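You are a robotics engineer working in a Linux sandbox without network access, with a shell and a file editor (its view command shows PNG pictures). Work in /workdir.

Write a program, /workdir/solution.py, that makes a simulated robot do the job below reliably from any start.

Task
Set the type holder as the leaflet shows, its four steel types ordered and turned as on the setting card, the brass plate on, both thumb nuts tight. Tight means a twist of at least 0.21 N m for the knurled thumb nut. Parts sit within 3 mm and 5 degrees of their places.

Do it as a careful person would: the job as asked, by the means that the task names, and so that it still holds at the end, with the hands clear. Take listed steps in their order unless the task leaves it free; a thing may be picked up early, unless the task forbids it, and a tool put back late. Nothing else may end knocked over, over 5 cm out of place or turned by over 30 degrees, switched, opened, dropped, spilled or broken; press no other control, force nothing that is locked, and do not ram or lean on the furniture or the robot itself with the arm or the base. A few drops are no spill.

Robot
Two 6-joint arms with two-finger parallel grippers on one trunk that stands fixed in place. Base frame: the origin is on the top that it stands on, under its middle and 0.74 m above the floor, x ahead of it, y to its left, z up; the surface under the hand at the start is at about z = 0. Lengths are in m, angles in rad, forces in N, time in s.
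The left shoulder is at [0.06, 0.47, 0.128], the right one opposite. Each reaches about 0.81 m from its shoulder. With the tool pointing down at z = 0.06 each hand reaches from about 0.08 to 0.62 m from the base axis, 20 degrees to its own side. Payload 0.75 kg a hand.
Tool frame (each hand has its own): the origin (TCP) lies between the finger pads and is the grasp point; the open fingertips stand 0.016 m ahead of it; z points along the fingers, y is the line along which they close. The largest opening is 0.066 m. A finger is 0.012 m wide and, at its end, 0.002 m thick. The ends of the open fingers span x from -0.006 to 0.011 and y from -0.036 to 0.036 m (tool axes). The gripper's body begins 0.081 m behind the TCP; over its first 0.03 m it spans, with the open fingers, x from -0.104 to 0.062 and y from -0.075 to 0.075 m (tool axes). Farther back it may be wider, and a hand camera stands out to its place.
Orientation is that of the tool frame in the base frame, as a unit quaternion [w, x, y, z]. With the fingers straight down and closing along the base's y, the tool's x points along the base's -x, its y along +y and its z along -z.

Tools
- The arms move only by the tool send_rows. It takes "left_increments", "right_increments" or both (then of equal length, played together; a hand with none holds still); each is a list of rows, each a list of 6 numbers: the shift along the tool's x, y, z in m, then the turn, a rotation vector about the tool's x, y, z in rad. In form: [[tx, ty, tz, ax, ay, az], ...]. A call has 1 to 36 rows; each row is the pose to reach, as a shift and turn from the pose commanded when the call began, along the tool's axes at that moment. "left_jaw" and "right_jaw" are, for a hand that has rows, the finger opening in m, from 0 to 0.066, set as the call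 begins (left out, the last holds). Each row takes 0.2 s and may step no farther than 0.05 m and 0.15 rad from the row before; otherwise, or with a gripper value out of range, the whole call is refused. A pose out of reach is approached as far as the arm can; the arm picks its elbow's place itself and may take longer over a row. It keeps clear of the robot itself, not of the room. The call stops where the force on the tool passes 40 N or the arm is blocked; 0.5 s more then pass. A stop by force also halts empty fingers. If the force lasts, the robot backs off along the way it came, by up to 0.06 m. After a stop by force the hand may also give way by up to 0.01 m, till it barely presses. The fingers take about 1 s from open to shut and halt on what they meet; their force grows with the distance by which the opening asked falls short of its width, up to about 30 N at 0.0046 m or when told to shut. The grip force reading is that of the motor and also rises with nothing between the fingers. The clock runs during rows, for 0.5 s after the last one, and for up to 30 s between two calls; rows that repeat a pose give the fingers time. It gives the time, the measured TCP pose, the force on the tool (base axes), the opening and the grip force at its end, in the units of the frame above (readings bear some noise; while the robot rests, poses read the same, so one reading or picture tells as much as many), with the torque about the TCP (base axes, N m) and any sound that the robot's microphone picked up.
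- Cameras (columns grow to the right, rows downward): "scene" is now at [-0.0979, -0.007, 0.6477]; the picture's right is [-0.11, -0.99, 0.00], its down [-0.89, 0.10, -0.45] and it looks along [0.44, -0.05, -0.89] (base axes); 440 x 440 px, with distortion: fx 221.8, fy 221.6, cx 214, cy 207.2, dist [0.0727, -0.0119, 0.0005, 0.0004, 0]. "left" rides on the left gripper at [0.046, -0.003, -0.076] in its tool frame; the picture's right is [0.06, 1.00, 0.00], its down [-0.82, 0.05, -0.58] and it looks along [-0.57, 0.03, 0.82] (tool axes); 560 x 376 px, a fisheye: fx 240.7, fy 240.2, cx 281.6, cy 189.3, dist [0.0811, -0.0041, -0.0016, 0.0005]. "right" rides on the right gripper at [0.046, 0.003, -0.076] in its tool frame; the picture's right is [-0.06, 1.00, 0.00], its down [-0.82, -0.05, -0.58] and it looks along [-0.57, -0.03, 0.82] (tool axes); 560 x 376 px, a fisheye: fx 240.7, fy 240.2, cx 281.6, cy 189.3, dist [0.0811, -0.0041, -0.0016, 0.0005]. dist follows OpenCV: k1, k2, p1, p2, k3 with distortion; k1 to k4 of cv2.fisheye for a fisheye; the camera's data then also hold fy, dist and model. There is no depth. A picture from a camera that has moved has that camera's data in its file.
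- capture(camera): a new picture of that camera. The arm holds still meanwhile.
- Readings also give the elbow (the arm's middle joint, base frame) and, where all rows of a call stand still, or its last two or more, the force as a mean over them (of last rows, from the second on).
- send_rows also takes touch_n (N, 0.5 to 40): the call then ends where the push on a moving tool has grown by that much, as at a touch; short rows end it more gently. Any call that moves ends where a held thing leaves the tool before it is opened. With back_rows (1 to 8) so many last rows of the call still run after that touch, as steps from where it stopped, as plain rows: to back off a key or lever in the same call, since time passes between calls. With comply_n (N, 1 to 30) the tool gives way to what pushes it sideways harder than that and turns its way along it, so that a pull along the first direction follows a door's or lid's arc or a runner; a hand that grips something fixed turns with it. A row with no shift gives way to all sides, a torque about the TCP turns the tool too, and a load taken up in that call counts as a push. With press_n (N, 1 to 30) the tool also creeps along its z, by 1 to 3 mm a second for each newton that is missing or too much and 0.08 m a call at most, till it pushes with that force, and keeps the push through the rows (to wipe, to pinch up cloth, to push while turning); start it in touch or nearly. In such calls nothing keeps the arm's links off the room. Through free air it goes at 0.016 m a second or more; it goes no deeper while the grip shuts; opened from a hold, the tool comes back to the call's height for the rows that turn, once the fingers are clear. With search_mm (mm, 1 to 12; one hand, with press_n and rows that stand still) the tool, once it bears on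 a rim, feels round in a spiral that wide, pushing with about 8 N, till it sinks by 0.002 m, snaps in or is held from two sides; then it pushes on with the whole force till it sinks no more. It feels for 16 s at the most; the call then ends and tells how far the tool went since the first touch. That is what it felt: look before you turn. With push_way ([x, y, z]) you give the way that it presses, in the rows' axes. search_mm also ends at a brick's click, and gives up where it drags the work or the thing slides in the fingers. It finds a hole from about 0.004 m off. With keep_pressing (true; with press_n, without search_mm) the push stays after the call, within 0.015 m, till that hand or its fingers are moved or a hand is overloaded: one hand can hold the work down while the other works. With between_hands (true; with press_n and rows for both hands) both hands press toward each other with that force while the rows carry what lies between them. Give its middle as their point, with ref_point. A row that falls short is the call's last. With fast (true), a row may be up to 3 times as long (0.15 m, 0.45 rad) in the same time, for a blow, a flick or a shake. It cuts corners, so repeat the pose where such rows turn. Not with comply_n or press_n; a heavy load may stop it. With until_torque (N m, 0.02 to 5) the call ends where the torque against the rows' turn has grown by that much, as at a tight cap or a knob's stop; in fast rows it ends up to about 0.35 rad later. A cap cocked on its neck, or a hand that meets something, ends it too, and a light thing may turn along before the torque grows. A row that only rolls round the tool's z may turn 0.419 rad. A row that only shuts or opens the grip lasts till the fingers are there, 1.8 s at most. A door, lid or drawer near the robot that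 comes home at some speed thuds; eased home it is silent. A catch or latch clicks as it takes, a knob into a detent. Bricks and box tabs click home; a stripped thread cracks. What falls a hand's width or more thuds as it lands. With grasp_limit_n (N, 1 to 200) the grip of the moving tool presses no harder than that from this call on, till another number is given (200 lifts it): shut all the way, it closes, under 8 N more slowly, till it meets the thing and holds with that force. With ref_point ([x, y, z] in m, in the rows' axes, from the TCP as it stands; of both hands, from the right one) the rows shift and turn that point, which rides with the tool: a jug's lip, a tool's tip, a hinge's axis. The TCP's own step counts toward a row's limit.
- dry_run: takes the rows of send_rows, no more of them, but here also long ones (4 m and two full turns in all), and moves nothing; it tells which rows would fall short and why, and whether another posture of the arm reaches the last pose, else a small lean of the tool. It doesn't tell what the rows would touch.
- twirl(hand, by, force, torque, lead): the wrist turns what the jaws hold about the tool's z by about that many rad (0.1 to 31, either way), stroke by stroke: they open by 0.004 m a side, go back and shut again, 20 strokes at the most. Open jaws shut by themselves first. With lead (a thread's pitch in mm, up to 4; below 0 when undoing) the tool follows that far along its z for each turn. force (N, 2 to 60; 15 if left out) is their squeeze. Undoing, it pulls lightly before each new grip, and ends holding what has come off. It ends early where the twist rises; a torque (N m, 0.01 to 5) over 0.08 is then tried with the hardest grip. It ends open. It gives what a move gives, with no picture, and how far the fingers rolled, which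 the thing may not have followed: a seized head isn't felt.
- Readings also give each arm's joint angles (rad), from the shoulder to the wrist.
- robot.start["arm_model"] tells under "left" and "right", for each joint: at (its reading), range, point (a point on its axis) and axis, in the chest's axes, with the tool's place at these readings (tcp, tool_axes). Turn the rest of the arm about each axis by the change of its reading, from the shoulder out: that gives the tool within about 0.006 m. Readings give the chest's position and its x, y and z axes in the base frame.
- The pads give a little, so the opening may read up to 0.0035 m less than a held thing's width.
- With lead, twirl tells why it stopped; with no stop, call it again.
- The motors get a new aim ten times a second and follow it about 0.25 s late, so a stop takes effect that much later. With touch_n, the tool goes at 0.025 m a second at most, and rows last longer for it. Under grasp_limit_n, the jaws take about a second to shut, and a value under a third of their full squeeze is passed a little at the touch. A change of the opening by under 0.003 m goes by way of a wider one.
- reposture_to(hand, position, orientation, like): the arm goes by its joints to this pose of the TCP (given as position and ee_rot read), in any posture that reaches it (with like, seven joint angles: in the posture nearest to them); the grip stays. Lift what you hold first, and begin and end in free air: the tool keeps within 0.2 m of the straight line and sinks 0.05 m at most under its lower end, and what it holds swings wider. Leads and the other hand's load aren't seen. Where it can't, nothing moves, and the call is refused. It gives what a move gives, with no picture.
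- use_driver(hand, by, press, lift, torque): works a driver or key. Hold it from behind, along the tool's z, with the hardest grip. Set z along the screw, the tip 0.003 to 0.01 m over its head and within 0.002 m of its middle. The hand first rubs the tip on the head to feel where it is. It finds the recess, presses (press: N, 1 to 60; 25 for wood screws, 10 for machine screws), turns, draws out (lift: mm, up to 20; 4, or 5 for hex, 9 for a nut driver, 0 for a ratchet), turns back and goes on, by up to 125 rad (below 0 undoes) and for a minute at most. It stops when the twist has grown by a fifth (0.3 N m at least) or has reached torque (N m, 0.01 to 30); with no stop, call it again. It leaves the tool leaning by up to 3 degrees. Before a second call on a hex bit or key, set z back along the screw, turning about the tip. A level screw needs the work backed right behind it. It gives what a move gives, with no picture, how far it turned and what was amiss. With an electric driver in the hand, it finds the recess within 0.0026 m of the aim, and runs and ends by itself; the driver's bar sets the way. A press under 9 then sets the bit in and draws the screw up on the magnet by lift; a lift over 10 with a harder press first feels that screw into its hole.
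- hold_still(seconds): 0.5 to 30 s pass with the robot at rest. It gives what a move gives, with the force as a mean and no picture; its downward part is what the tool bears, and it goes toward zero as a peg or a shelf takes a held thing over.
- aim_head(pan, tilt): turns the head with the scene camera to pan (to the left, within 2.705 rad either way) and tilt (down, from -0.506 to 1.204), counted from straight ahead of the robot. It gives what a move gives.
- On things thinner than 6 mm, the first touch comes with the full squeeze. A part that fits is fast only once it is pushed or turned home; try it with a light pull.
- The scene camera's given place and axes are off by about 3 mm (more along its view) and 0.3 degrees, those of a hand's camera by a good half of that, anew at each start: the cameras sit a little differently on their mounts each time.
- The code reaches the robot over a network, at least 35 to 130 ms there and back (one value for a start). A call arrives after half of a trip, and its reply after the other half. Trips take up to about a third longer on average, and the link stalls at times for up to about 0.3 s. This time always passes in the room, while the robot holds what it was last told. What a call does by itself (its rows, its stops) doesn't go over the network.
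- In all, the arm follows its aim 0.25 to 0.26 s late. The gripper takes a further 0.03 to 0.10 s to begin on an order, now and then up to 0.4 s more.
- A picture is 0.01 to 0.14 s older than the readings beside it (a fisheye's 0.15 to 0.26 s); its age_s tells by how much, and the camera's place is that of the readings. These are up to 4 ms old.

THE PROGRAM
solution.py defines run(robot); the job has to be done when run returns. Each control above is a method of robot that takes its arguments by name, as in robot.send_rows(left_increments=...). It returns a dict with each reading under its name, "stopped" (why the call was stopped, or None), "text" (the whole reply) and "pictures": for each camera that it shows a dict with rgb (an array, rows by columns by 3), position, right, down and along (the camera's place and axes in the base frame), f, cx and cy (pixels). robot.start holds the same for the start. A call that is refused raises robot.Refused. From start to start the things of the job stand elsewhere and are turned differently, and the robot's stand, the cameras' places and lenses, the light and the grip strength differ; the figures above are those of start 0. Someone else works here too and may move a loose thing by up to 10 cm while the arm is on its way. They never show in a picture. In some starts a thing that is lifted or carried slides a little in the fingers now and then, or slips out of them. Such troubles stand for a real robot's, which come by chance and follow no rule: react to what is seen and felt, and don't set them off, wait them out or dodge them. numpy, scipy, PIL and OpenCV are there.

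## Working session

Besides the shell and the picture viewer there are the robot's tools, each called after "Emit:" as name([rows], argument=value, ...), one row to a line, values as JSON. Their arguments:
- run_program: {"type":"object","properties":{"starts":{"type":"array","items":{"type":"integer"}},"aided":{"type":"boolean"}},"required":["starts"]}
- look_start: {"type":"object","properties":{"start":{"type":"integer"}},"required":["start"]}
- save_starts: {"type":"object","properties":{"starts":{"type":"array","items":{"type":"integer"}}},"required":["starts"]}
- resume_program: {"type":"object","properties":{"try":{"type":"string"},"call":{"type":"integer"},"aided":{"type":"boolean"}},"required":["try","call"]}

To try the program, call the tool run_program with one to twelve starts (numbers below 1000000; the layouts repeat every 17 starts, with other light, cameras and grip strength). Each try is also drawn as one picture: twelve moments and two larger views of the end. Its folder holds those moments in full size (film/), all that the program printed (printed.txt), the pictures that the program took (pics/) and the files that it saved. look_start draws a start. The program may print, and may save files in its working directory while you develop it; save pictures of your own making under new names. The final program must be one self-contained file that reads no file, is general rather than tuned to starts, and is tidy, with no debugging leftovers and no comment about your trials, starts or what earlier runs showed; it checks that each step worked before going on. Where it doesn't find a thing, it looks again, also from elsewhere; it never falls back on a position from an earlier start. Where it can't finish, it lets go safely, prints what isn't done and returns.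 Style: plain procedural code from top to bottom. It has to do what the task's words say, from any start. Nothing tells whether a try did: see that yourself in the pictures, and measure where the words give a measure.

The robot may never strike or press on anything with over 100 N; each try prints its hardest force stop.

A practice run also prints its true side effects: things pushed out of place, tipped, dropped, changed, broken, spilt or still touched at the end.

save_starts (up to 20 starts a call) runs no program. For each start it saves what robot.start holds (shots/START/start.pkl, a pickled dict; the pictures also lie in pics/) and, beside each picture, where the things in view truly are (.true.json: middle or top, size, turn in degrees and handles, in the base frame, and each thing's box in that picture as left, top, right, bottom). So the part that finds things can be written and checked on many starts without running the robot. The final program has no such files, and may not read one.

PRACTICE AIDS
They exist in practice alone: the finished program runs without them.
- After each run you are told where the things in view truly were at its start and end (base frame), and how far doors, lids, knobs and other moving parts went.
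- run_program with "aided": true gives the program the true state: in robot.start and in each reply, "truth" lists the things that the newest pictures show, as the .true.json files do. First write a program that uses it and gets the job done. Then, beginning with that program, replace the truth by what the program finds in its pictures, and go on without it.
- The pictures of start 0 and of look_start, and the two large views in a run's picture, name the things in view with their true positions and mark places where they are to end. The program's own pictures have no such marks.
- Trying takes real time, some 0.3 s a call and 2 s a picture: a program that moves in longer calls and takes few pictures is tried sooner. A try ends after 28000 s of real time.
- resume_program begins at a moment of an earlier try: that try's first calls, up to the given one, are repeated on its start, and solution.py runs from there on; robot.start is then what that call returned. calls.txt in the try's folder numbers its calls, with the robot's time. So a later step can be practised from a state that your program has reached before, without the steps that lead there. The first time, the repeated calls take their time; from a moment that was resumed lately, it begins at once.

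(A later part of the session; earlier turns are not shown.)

Emit:
run_program(starts=[161,162,163,164,165,166,167,168,169,170,171,172])

```text
start 161: the program ran to its end; ended at 927 s after 619 calls; force stops 0; side effects: none; picture: runs/053_start161/film.png
truly, at the start (base frame, m): steel type middle [0.171, 0.266, 0.021], turned 135.0 degrees; steel type middle [0.216, 0.2, 0.021], turned -110.0 degrees; steel type middle [0.209, -0.045, 0.021], turned 161.0 degrees; steel type middle [0.138, 0.346, 0.009], turned -106.0 degrees; brass retaining plate middle [0.064, -0.24, 0.017], turned -89.0 degrees; knurled thumb nut middle [0.179, 0.15, 0.008], turned 49.0 degrees; knurled thumb nut middle [0.242, -0.158, 0.008], turned 16.0 degrees; type holder leaflet middle [0.43, -0.166, 0.133], turned -92.0 degrees; setting card middle [0.357, 0.254, 0.089], turned -99.0 degrees
truly, at the end (base frame, m): steel type middle [0.098, -0.019, 0.045], turned -90.0 degrees; steel type middle [0.098, 0.007, 0.045], turned -90.0 degrees; steel type middle [0.098, 0.033, 0.045], turned -90.0 degrees; steel type middle [0.098, 0.059, 0.045], turned -90.0 degrees; brass retaining plate middle [0.098, 0.021, 0.053], turned -90.0 degrees; knurled thumb nut middle [0.098, 0.105, 0.064], turned -8.0 degrees; knurled thumb nut middle [0.098, -0.065, 0.064], turned 18.0 degrees; setting card middle [0.357, 0.254, 0.089], turned -99.0 degrees; type holder leaflet middle [0.43, -0.166, 0.133], turned -92.0 degrees
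The nut is tight: it bore 0.34 N m.
The nut is tight: it bore 0.35 N m.
Done.

start 162: the program ran to its end; ended at 951 s after 607 calls; force stops 0; side effects: none; picture: runs/053_start162/film.png
truly, at the start (base frame, m): steel type middle [0.168, 0.045, 0.021], turned 96.0 degrees; steel type middle [0.329, 0.076, 0.021], turned 94.0 degrees; steel type middle [0.384, 0.236, 0.021], turned 6.0 degrees; steel type middle [0.263, 0.353, 0.021], turned 21.0 degrees; brass retaining plate middle [0.213, -0.29, 0.017], turned -90.0 degrees; knurled thumb nut middle [0.074, -0.046, 0.008], turned -96.0 degrees; knurled thumb nut middle [0.064, -0.265, 0.008], turned -142.0 degrees; type holder leaflet middle [0.472, -0.241, 0.133], turned -103.0 degrees; setting card middle [0.518, 0.241, 0.089], turned -105.0 degrees
truly, at the end (base frame, m): steel type middle [0.248, -0.069, 0.045], turned -90.0 degrees; steel type middle [0.248, -0.043, 0.045], turned -90.0 degrees; steel type middle [0.248, -0.017, 0.045], turned -90.0 degrees; steel type middle [0.248, 0.009, 0.045], turned -90.0 degrees; brass retaining plate middle [0.247, -0.031, 0.053], turned -90.0 degrees; knurled thumb nut middle [0.248, -0.115, 0.064], turned -71.0 degrees; knurled thumb nut middle [0.248, 0.055, 0.064], turned -166.0 degrees; type holder leaflet middle [0.472, -0.241, 0.133], turned -103.0 degrees; setting card middle [0.518, 0.241, 0.089], turned -105.0 degrees
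Trouble: the right arm was stopped on its way (stopped in row 4 (right hand): the held thing left the tool; the commanded pose is now the measured one).
The nut is tight: it bore 0.38 N m.
The nut is tight: it bore 0.35 N m.
Done.

start 163: the program ran to its end; ended at 917 s after 630 calls; force stops 0; side effects: none; picture: runs/053_start163/film.png
truly, at the start (base frame, m): steel type middle [0.365, 0.126, 0.021], turned -141.0 degrees; steel type middle [0.353, 0.041, 0.021], turned 162.0 degrees; steel type middle [0.038, 0.265, 0.021], turned -13.0 degrees; steel type middle [0.327, 0.236, 0.021], turned -142.0 degrees; brass retaining plate middle [0.213, -0.24, 0.017], turned -90.0 degrees; knurled thumb nut middle [0.361, -0.008, 0.008], turned 132.0 degrees; knurled thumb nut middle [0.277, -0.179, 0.008], turned -153.0 degrees; type holder leaflet middle [0.478, -0.265, 0.133], turned -89.0 degrees; setting card middle [0.59, 0.14, 0.089], turned -86.0 degrees
truly, at the end (base frame, m): steel type middle [0.248, -0.019, 0.045], turned -90.0 degrees; steel type middle [0.248, 0.007, 0.045], turned -90.0 degrees; steel type middle [0.248, 0.033, 0.045], turned -90.0 degrees; steel type middle [0.248, 0.059, 0.045], turned -90.0 degrees; brass retaining plate middle [0.247, 0.02, 0.053], turned -90.0 degrees; knurled thumb nut middle [0.248, 0.105, 0.064], turned 131.0 degrees; knurled thumb nut middle [0.248, -0.065, 0.064], turned 167.0 degrees; type holder leaflet middle [0.478, -0.265, 0.133], turned -89.0 degrees
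The nut is tight: it bore 0.24 N m.
The nut is tight: it bore 0.26 N m.
Done.

start 164: the program ran to its end; ended at 877 s after 591 calls; force stops 0; side effects: none; picture: runs/053_start164/film.png
truly, at the start (base frame, m): steel type middle [0.269, 0.332, 0.021], turned 80.0 degrees; steel type middle [0.247, 0.055, 0.021], turned 89.0 degrees; steel type middle [0.001, 0.27, 0.021], turned 180.0 degrees; steel type middle [0.069, 0.189, 0.021], turned -15.0 degrees; brass retaining plate middle [0.113, -0.19, 0.017], turned -90.0 degrees; knurled thumb nut middle [0.178, -0.236, 0.008], turned 150.0 degrees; knurled thumb nut middle [0.279, -0.254, 0.008], turned -56.0 degrees; type holder leaflet middle [0.46, -0.128, 0.133], turned -83.0 degrees; setting card middle [0.4, 0.274, 0.089], turned -82.0 degrees
truly, at the end (base frame, m): steel type middle [0.148, 0.031, 0.045], turned -90.0 degrees; steel type middle [0.148, 0.057, 0.045], turned -90.0 degrees; steel type middle [0.148, 0.083, 0.045], turned -90.0 degrees; steel type middle [0.148, 0.109, 0.045], turned -90.0 degrees; brass retaining plate middle [0.149, 0.07, 0.053], turned -90.0 degrees; knurled thumb nut middle [0.148, -0.015, 0.064], turned 165.0 degrees; knurled thumb nut middle [0.148, 0.155, 0.064], turned -54.0 degrees; setting card middle [0.4, 0.274, 0.089], turned -82.0 degrees
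The nut is tight: it bore 0.34 N m.
The nut is tight: it bore 0.33 N m.
Done.

start 165: the program ran to its end; ended at 1024 s after 667 calls; force stops 0; side effects: none; picture: runs/053_start165/film.png
truly, at the start (base frame, m): steel type middle [0.386, 0.083, 0.021], turned -16.0 degrees; steel type middle [0.273, 0.223, 0.009], turned 110.0 degrees; steel type middle [0.306, 0.217, 0.021], turned -178.0 degrees; steel type middle [0.357, 0.397, 0.021], turned 35.0 degrees; brass retaining plate middle [0.213, -0.19, 0.017], turned -90.0 degrees; knurled thumb nut middle [0.345, 0.149, 0.008], turned -118.0 degrees; knurled thumb nut middle [0.33, -0.035, 0.008], turned -155.0 degrees; type holder leaflet middle [0.546, -0.12, 0.133], turned -92.0 degrees; setting card middle [0.557, 0.318, 0.089], turned -79.0 degrees
truly, at the end (base frame, m): steel type middle [0.248, 0.031, 0.045], turned -90.0 degrees; steel type middle [0.248, 0.057, 0.045], turned -90.0 degrees; steel type middle [0.248, 0.083, 0.045], turned -90.0 degrees; steel type middle [0.248, 0.109, 0.045], turned -90.0 degrees; brass retaining plate middle [0.248, 0.069, 0.053], turned -90.0 degrees; knurled thumb nut middle [0.248, 0.155, 0.064], turned -148.0 degrees; knurled thumb nut middle [0.248, -0.015, 0.064], turned -157.0 degrees; setting card middle [0.557, 0.318, 0.089], turned -79.0 degrees
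The nut is tight: it bore 0.40 N m.
The nut is tight: it bore 0.33 N m.
Done.

start 166: the program ran to its end; ended at 975 s after 621 calls; force stops 0; side effects: none; picture: runs/053_start166/film.png
truly, at the start (base frame, m): steel type middle [0.039, 0.247, 0.021], turned 151.0 degrees; steel type middle [0.373, -0.056, 0.021], turned 167.0 degrees; steel type middle [0.413, 0.059, 0.021], turned 134.0 degrees; steel type middle [0.427, 0.4, 0.021], turned -175.0 degrees; brass retaining plate middle [0.263, -0.19, 0.017], turned -90.0 degrees; knurled thumb nut middle [0.386, -0.309, 0.008], turned 7.0 degrees; knurled thumb nut middle [0.423, -0.015, 0.008], turned -2.0 degrees; type holder leaflet middle [0.586, -0.146, 0.133], turned -98.0 degrees; setting card middle [0.553, 0.304, 0.089], turned -91.0 degrees
truly, at the end (base frame, m): steel type middle [0.298, 0.031, 0.045], turned -90.0 degrees; steel type middle [0.298, 0.057, 0.045], turned -90.0 degrees; steel type middle [0.298, 0.083, 0.045], turned -90.0 degrees; steel type middle [0.298, 0.109, 0.045], turned -90.0 degrees; brass retaining plate middle [0.297, 0.069, 0.053], turned -90.0 degrees; knurled thumb nut middle [0.298, 0.155, 0.064], turned 95.0 degrees; knurled thumb nut middle [0.298, -0.015, 0.064], turned -31.0 degrees; setting card middle [0.553, 0.304, 0.089], turned -91.0 degrees
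The nut is tight: it bore 0.34 N m.
Trouble: the nut is not where it was.
The nut is tight: it bore 0.36 N m.
Done.

start 167: the program ran to its end; ended at 896 s after 612 calls; force stops 0; side effects: none; picture: runs/053_start167/film.png
truly, at the start (base frame, m): steel type middle [0.016, 0.266, 0.021], turned 98.0 degrees; steel type middle [0.38, -0.104, 0.021], turned 177.0 degrees; steel type middle [0.135, 0.237, 0.021], turned -56.0 degrees; steel type middle [0.167, 0.177, 0.021], turned 121.0 degrees; brass retaining plate middle [0.213, -0.24, 0.017], turned -90.0 degrees; knurled thumb nut middle [0.052, -0.183, 0.008], turned 25.0 degrees; knurled thumb nut middle [0.377, 0.01, 0.008], turned 92.0 degrees; setting card middle [0.425, 0.284, 0.089], turned -113.0 degrees; type holder leaflet middle [0.548, -0.244, 0.133], turned -82.0 degrees
truly, at the end (base frame, m): steel type middle [0.248, -0.019, 0.045], turned -90.0 degrees; steel type middle [0.248, 0.007, 0.045], turned -90.0 degrees; steel type middle [0.248, 0.033, 0.045], turned -90.0 degrees; steel type middle [0.248, 0.059, 0.045], turned -90.0 degrees; brass retaining plate middle [0.248, 0.021, 0.053], turned -90.0 degrees; knurled thumb nut middle [0.248, 0.105, 0.064], turned 163.0 degrees; knurled thumb nut middle [0.248, -0.065, 0.064], turned 98.0 degrees; setting card middle [0.425, 0.284, 0.089], turned -113.0 degrees; type holder leaflet middle [0.548, -0.244, 0.133], turned -82.0 degrees
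The nut is tight: it bore 0.31 N m.
The nut is tight: it bore 0.25 N m.
Done.

start 168: the program ran to its end; ended at 938 s after 612 calls; force stops 0; side effects: none; picture: runs/053_start168/film.png
truly, at the start (base frame, m): steel type middle [0.31, 0.477, 0.021], turned -45.0 degrees; steel type middle [0.305, 0.246, 0.021], turned -110.0 degrees; steel type middle [0.095, 0.122, 0.021], turned -29.0 degrees; steel type middle [0.266, 0.099, 0.021], turned -173.0 degrees; brass retaining plate middle [0.163, -0.14, 0.017], turned -90.0 degrees; knurled thumb nut middle [0.326, 0.148, 0.008], turned 82.0 degrees; knurled thumb nut middle [0.296, -0.089, 0.008], turned 109.0 degrees; setting card middle [0.485, 0.307, 0.089], turned -97.0 degrees; type holder leaflet middle [0.474, -0.077, 0.133], turned -90.0 degrees
truly, at the end (base frame, m): steel type middle [0.198, 0.081, 0.045], turned -90.0 degrees; steel type middle [0.198, 0.107, 0.045], turned -90.0 degrees; steel type middle [0.198, 0.133, 0.045], turned -90.0 degrees; steel type middle [0.198, 0.159, 0.045], turned -90.0 degrees; brass retaining plate middle [0.199, 0.12, 0.053], turned -90.0 degrees; knurled thumb nut middle [0.198, 0.205, 0.064], turned -179.0 degrees; knurled thumb nut middle [0.198, 0.035, 0.064], turned 112.0 degrees; setting card middle [0.485, 0.307, 0.089], turned -97.0 degrees
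The nut is tight: it bore 0.32 N m.
Trouble: the nut is not where it was.
The nut is tight: it bore 0.34 N m.
Done.

start 169: the program ran to its end; ended at 1014 s after 696 calls; force stops 0; side effects: none; picture: runs/053_start169/film.png
truly, at the start (base frame, m): steel type middle [0.318, 0.118, 0.021], turned -121.0 degrees; steel type middle [0.299, 0.013, 0.021], turned -134.0 degrees; steel type middle [0.347, 0.048, 0.021], turned 73.0 degrees; steel type middle [0.362, 0.155, 0.021], turned -84.0 degrees; brass retaining plate middle [0.163, -0.24, 0.017], turned -90.0 degrees; knurled thumb nut middle [0.282, -0.132, 0.008], turned -13.0 degrees; knurled thumb nut middle [0.051, -0.164, 0.008], turned 169.0 degrees; type holder leaflet middle [0.471, -0.275, 0.133], turned -97.0 degrees; setting card middle [0.52, 0.197, 0.089], turned -75.0 degrees
truly, at the end (base frame, m): steel type middle [0.198, -0.019, 0.045], turned -90.0 degrees; steel type middle [0.198, 0.007, 0.045], turned -90.0 degrees; steel type middle [0.198, 0.033, 0.045], turned -90.0 degrees; steel type middle [0.198, 0.059, 0.045], turned -90.0 degrees; brass retaining plate middle [0.199, 0.019, 0.053], turned -90.0 degrees; knurled thumb nut middle [0.198, -0.065, 0.064], turned -20.0 degrees; knurled thumb nut middle [0.198, 0.105, 0.064], turned -42.0 degrees; type holder leaflet middle [0.471, -0.275, 0.133], turned -97.0 degrees
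The nut is tight: it bore 0.24 N m.
The nut is tight: it bore 0.23 N m.
Done.

start 170: the program ran to its end; ended at 812 s after 543 calls; force stops 0; side effects: none; picture: runs/053_start170/film.png
truly, at the start (base frame, m): steel type middle [0.134, -0.033, 0.021], turned -50.0 degrees; steel type middle [0.126, 0.262, 0.021], turned 37.0 degrees; steel type middle [0.141, 0.088, 0.021], turned 11.0 degrees; steel type middle [0.176, 0.005, 0.021], turned 179.0 degrees; brass retaining plate middle [0.213, -0.29, 0.017], turned -90.0 degrees; knurled thumb nut middle [0.302, -0.286, 0.008], turned 73.0 degrees; knurled thumb nut middle [0.333, -0.058, 0.008], turned -88.0 degrees; type holder leaflet middle [0.511, -0.22, 0.133], turned -85.0 degrees; setting card middle [0.522, 0.2, 0.089], turned -73.0 degrees
truly, at the end (base frame, m): steel type middle [0.248, -0.069, 0.045], turned -90.0 degrees; steel type middle [0.248, -0.043, 0.045], turned -90.0 degrees; steel type middle [0.248, -0.017, 0.045], turned -90.0 degrees; steel type middle [0.248, 0.009, 0.045], turned -90.0 degrees; brass retaining plate middle [0.247, -0.029, 0.053], turned -90.0 degrees; knurled thumb nut middle [0.248, 0.055, 0.064], turned 101.0 degrees; knurled thumb nut middle [0.248, -0.115, 0.064], turned -119.0 degrees; type holder leaflet middle [0.511, -0.22, 0.133], turned -85.0 degrees
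The nut is tight: it bore 0.34 N m.
The nut is tight: it bore 0.34 N m.
Done.

start 171: the program ran to its end; ended at 931 s after 630 calls; force stops 0; side effects: none; picture: runs/053_start171/film.png
truly, at the start (base frame, m): steel type middle [0.153, 0.047, 0.021], turned 79.0 degrees; steel type middle [0.339, 0.211, 0.021], turned 65.0 degrees; steel type middle [0.285, 0.131, 0.021], turned 165.0 degrees; steel type middle [0.335, 0.096, 0.021], turned -69.0 degrees; brass retaining plate middle [0.212, -0.29, 0.017], turned -91.0 degrees; knurled thumb nut middle [0.336, -0.046, 0.008], turned 18.0 degrees; knurled thumb nut middle [0.29, -0.38, 0.008], turned -18.0 degrees; setting card middle [0.468, 0.126, 0.089], turned -97.0 degrees; type holder leaflet middle [0.539, -0.273, 0.133], turned -83.0 degrees
truly, at the end (base frame, m): steel type middle [0.248, -0.069, 0.045], turned -90.0 degrees; steel type middle [0.248, -0.043, 0.045], turned -90.0 degrees; steel type middle [0.248, -0.017, 0.045], turned -90.0 degrees; steel type middle [0.248, 0.009, 0.045], turned -90.0 degrees; brass retaining plate middle [0.249, -0.029, 0.053], turned -90.0 degrees; knurled thumb nut middle [0.248, -0.115, 0.064], turned 48.0 degrees; knurled thumb nut middle [0.248, 0.055, 0.064], turned 12.0 degrees; type holder leaflet middle [0.539, -0.273, 0.133], turned -83.0 degrees
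Trouble: the nut is not where it was.
The nut is tight: it bore 0.34 N m.
The nut is tight: it bore 0.28 N m.
Done.

start 172: the program ran to its end; ended at 1002 s after 665 calls; force stops 0; side effects: none; picture: runs/053_start172/film.png
truly, at the start (base frame, m): steel type middle [0.157, 0.091, 0.021], turned -68.0 degrees; steel type middle [0.348, 0.159, 0.021], turned -179.0 degrees; steel type middle [0.085, 0.223, 0.021], turned 44.0 degrees; steel type middle [0.274, 0.516, 0.021], turned 60.0 degrees; brass retaining plate middle [0.213, -0.14, 0.017], turned -90.0 degrees; knurled thumb nut middle [0.131, -0.14, 0.008], turned -102.0 degrees; knurled thumb nut middle [0.273, -0.186, 0.008], turned -81.0 degrees; type holder leaflet middle [0.462, -0.129, 0.133], turned -99.0 degrees; setting card middle [0.538, 0.3, 0.089], turned -91.0 degrees
truly, at the end (base frame, m): steel type middle [0.248, 0.081, 0.045], turned -91.0 degrees; steel type middle [0.248, 0.107, 0.045], turned -90.0 degrees; steel type middle [0.248, 0.133, 0.045], turned -90.0 degrees; steel type middle [0.248, 0.159, 0.045], turned -90.0 degrees; brass retaining plate middle [0.248, 0.12, 0.053], turned -90.0 degrees; knurled thumb nut middle [0.248, 0.035, 0.064], turned -131.0 degrees; knurled thumb nut middle [0.248, 0.205, 0.064], turned 12.0 degrees; setting card middle [0.538, 0.3, 0.089], turned -91.0 degrees
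The nut is tight: it bore 0.31 N m.
Trouble: the nut is not where it was.
The nut is tight: it bore 0.32 N m.
Done.
```

View /workdir/runs/053_start162/film.png

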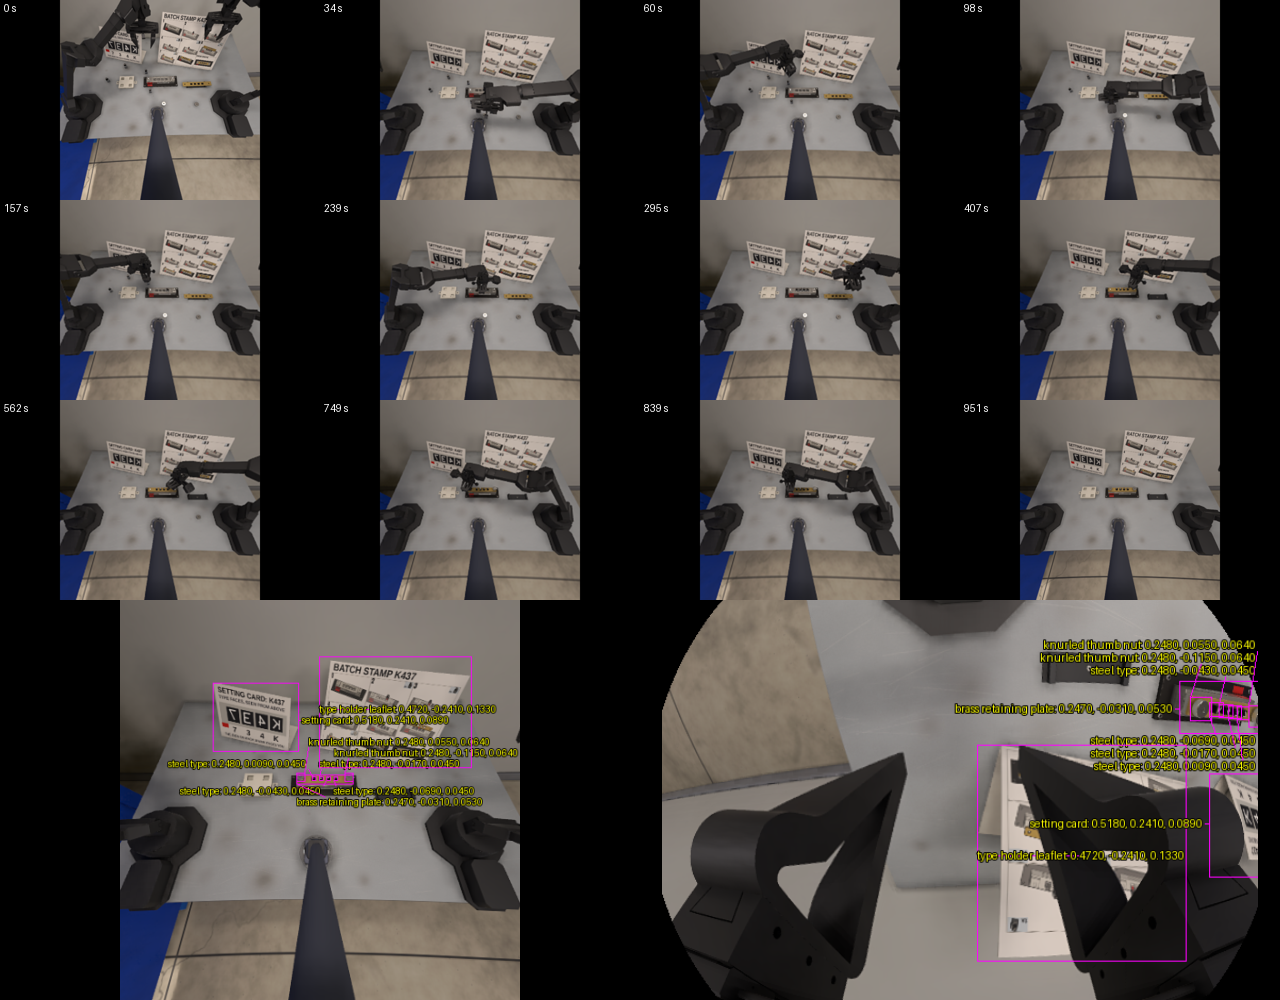

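View /workdir/runs/053_start169/film.png

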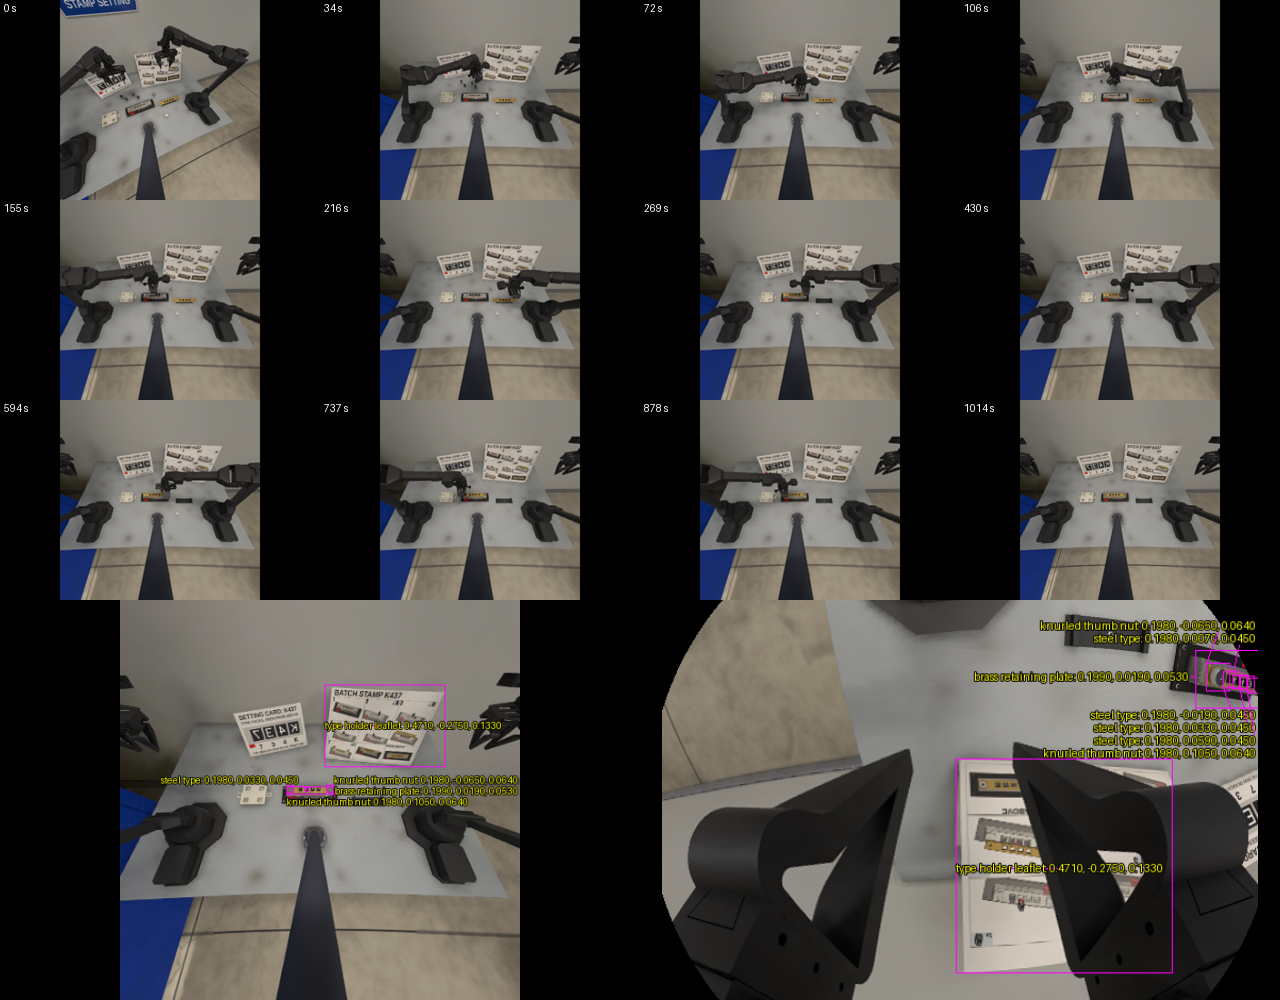

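```bash
cd /workdir; ls runs/053_start162 runs/053_start162/film; grep -n -i -B3 -A3 'left the tool' runs/053_start162/calls.txt | cut -c1-220; grep -il 'crack\|thud' runs/053_*/calls.txt; cmp solution.py data/final_053.py && echo same
```

```text
runs/053_start162:
calls.txt
film
film.png
pics
printed.txt
solution.py

runs/053_start162/film:
00_0s.png
01_34s.png
02_60s.png
03_98s.png
04_157s.png
05_239s.png
06_295s.png
07_407s.png
08_562s.png
09_749s.png
10_839s.png
11_951s.png
same
```

```bash
cd /workdir && head -5 runs/053_start162/calls.txt | cut -c1-200; grep -n -i 'stop' runs/053_start162/calls.txt | head -20 | cut -c1-200; ls runs/053_start162/pics | grep png | wc -l; ls runs/053_start162/pics | grep png | tr '\n' ' '; cat runs/053_start162/printed.txt
```

```text
1 0.2 s dry_run
2 3.8 s send_rows
3 3.9 s dry_run
4 6.3 s send_rows
5 7.5 s aim_head
75
000_left.png 000_right.png 000_scene.png 008_scene.png 012_right.png 018_left.png 025_right.png 035_right.png 044_left.png 048_left.png 053_left.png 059_left.png 066_right.png 086_right.png 092_right.png 096_right.png 103_right.png 108_right.png 115_right.png 118_right.png 137_left.png 142_left.png 145_left.png 152_left.png 156_left.png 164_left.png 167_left.png 184_left.png 188_left.png 193_left.png 199_left.png 203_left.png 210_left.png 213_left.png 229_left.png 235_left.png 238_left.png 244_left.png 248_left.png 254_left.png 257_left.png 276_right.png 281_right.png 286_right.png 294_scene.png 297_right.png 312_right.png 317_right.png 323_right.png 328_right.png 332_right.png 339_right.png 342_right.png 360_right.png 365_right.png 369_right.png 374_right.png 378_right.png 383_right.png 388_right.png 393_right.png 396_right.png 404_right.png 494_right.png 510_right.png 514_right.png 517_right.png 526_right.png 530_right.png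 535_right.png 540_right.png 546_right.png 549_right.png 558_right.png 654_right.png Trouble: the right arm was stopped on its way (stopped in row 4 (right hand): the held thing left the tool; the commanded pose is now the measured one).
The nut is tight: it bore 0.38 N m.
The nut is tight: it bore 0.35 N m.
Done.
```

```bash
cd /workdir && python3 - <<'E'
import glob,os
from PIL import Image, ImageDraw
out=Image.new('RGB',(560*3,376*4))
for i,s in enumerate(range(161,173)):
    fs=sorted(f for f in glob.glob(f'runs/053_start{s}/pics/*.png') if 'scene' not in f)
    im=Image.open(fs[-1]).convert('RGB')
    ImageDraw.Draw(im).text((5,5),f'{s} {os.path.basename(fs[-1])}',fill='yellow')
    out.paste(im,(560*(i%3),376*(i//3)))
out.save('/tmp/last_hand.png')
E
```

```text
(no output)
```

View /tmp/last_hand.png

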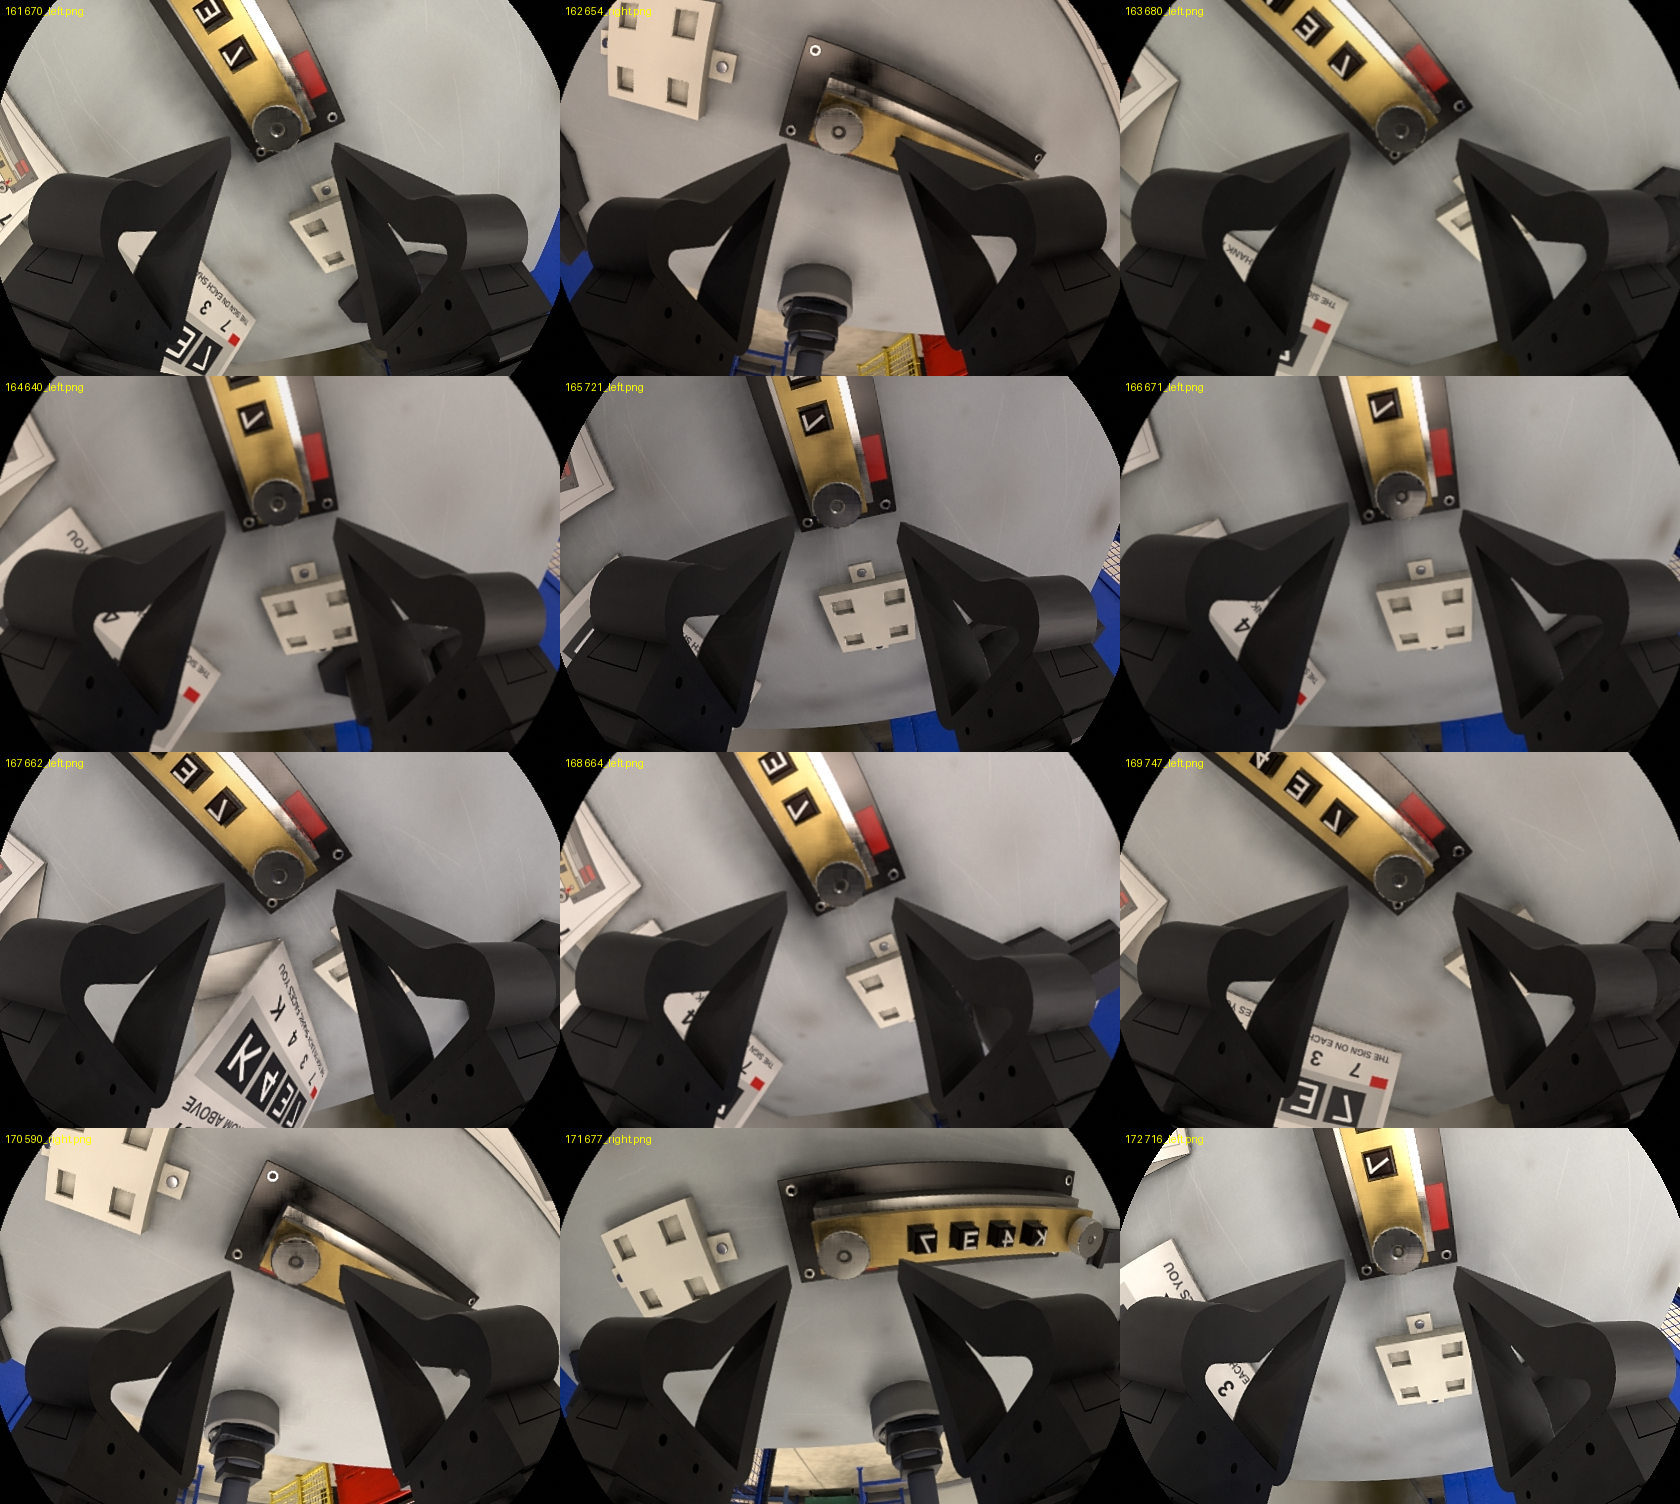

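```bash
cd /workdir && python3 - <<'E'
from PIL import Image, ImageDraw
names='276_right 281_right 286_right 294_scene 297_right 312_right'.split()
out=Image.new('RGB',(560*3,440*2))
for i,n in enumerate(names):
    im=Image.open(f'runs/053_start162/pics/{n}.png').convert('RGB')
    ImageDraw.Draw(im).text((5,5),n,fill='yellow')
    out.paste(im,(560*(i%3),440*(i//3)))
out.save('/tmp/slip162.png')
E
sed -n 1,40p solution.py; sed -n '/^def withdraw/,$p' solution.py
```

```text
"""Sets the type holder: four steel types, the brass plate and two thumb nuts.

Things are found by fitting the edges of their shapes to the pictures. The sights of the hands' cameras also correct
the arms' joint readings. Each step is checked by sight or by feel, and is begun anew where it has gone wrong.
"""
from functools import lru_cache
from itertools import chain, islice, product

import cv2
import numpy as np
from scipy.spatial.transform import Rotation

HANDS = ("left", "right")
DOWN = np.diag([-1.0, 1.0, -1.0])
UP = np.array([0.0, 0.0, 1.0])
state = {}


class Trouble(Exception):
    """A step did not work; the message says which."""


# ---------------------------------------------------------------- poses

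def turn(vector):
    return cv2.Rodrigues(np.array(vector, float))[0]


def turn_of(matrix):
    return Rotation.from_matrix(matrix).as_rotvec()


def frame(position=(0, 0, 0), axes=None):
    pose = np.eye(4)
    pose[:3, 3] = position
    if axes is not None:
        pose[:3, :3] = axes
    return pose


def withdraw():
    for hand in HANDS:
        free_hand(hand)
    for hand in HANDS:
        park(hand)


def run(robot):
    cv2.setNumThreads(1)
    state.update(robot=robot, reply=robot.start, fixed=[], things=[], done=[], unfound=0)
    for hand in HANDS:
        set_up_arm(hand)
        set_up_camera(hand)
    steps = [("finding the parts", prepare)] + [("setting the type " + sign, set_type, sign) for sign in SIGNS]
    steps.append(("putting the plate on", set_plate))
    steps += [("screwing the %s nut on tight" % side, screw_on, stud) for stud, side in zip(STUDS, ("right", "left"))]
    while steps and persist(*steps[0][1:]):
        steps.pop(0)
    if not persist(withdraw):
        steps.append(("taking the hands away",))
    print("Not done: %s." % ", ".join(step[0] for step in steps) if steps else "Done.")
```

View /tmp/slip162.png

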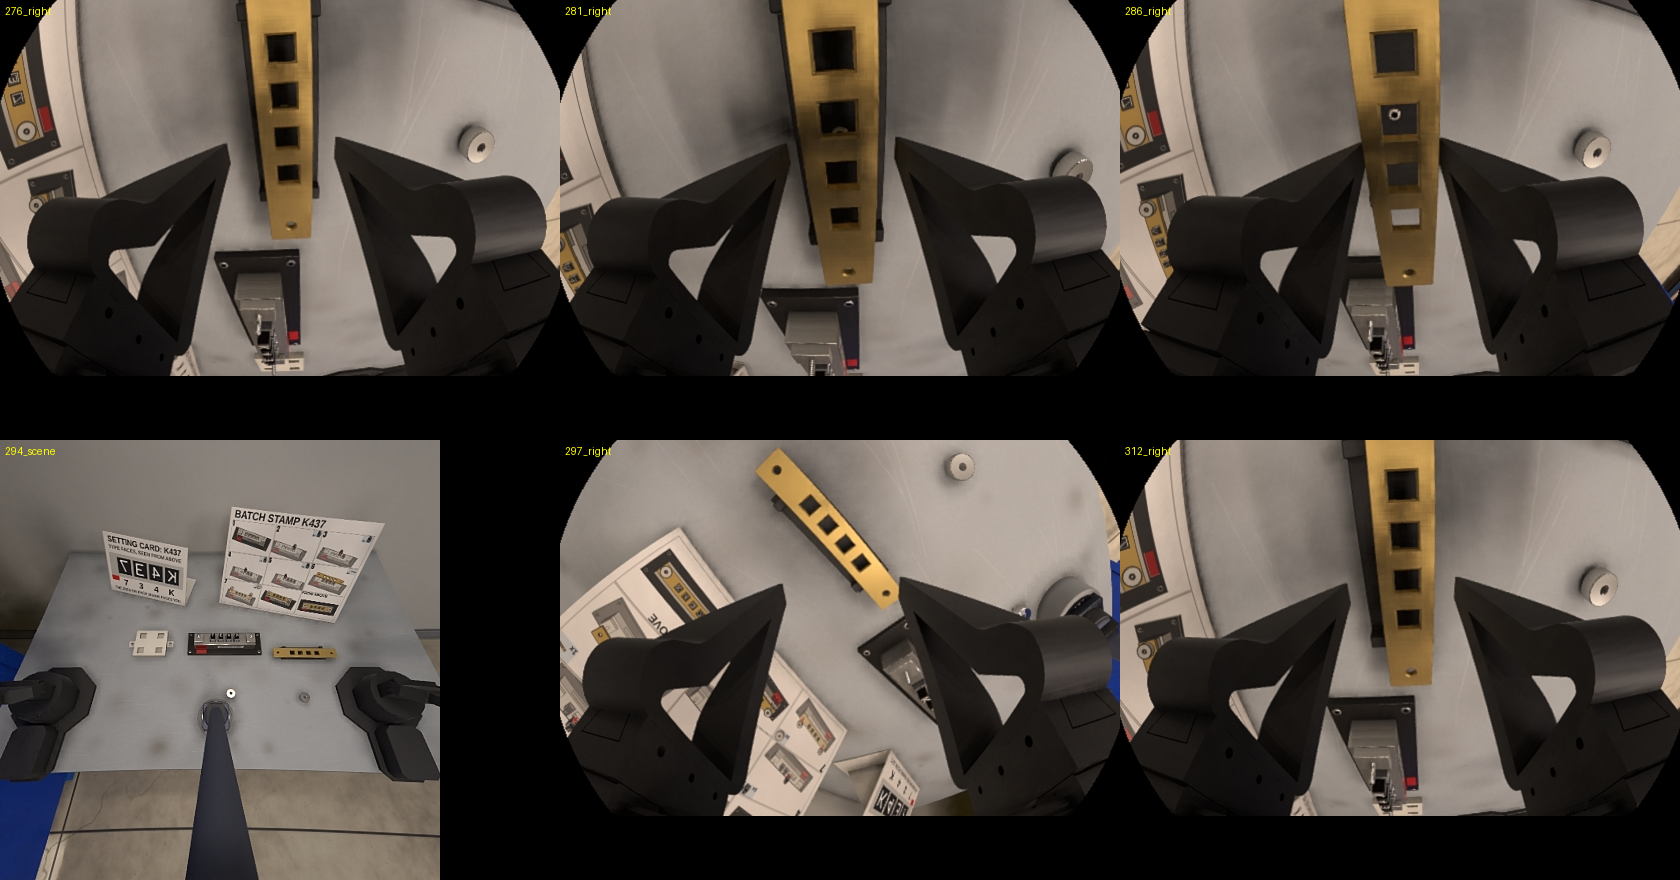

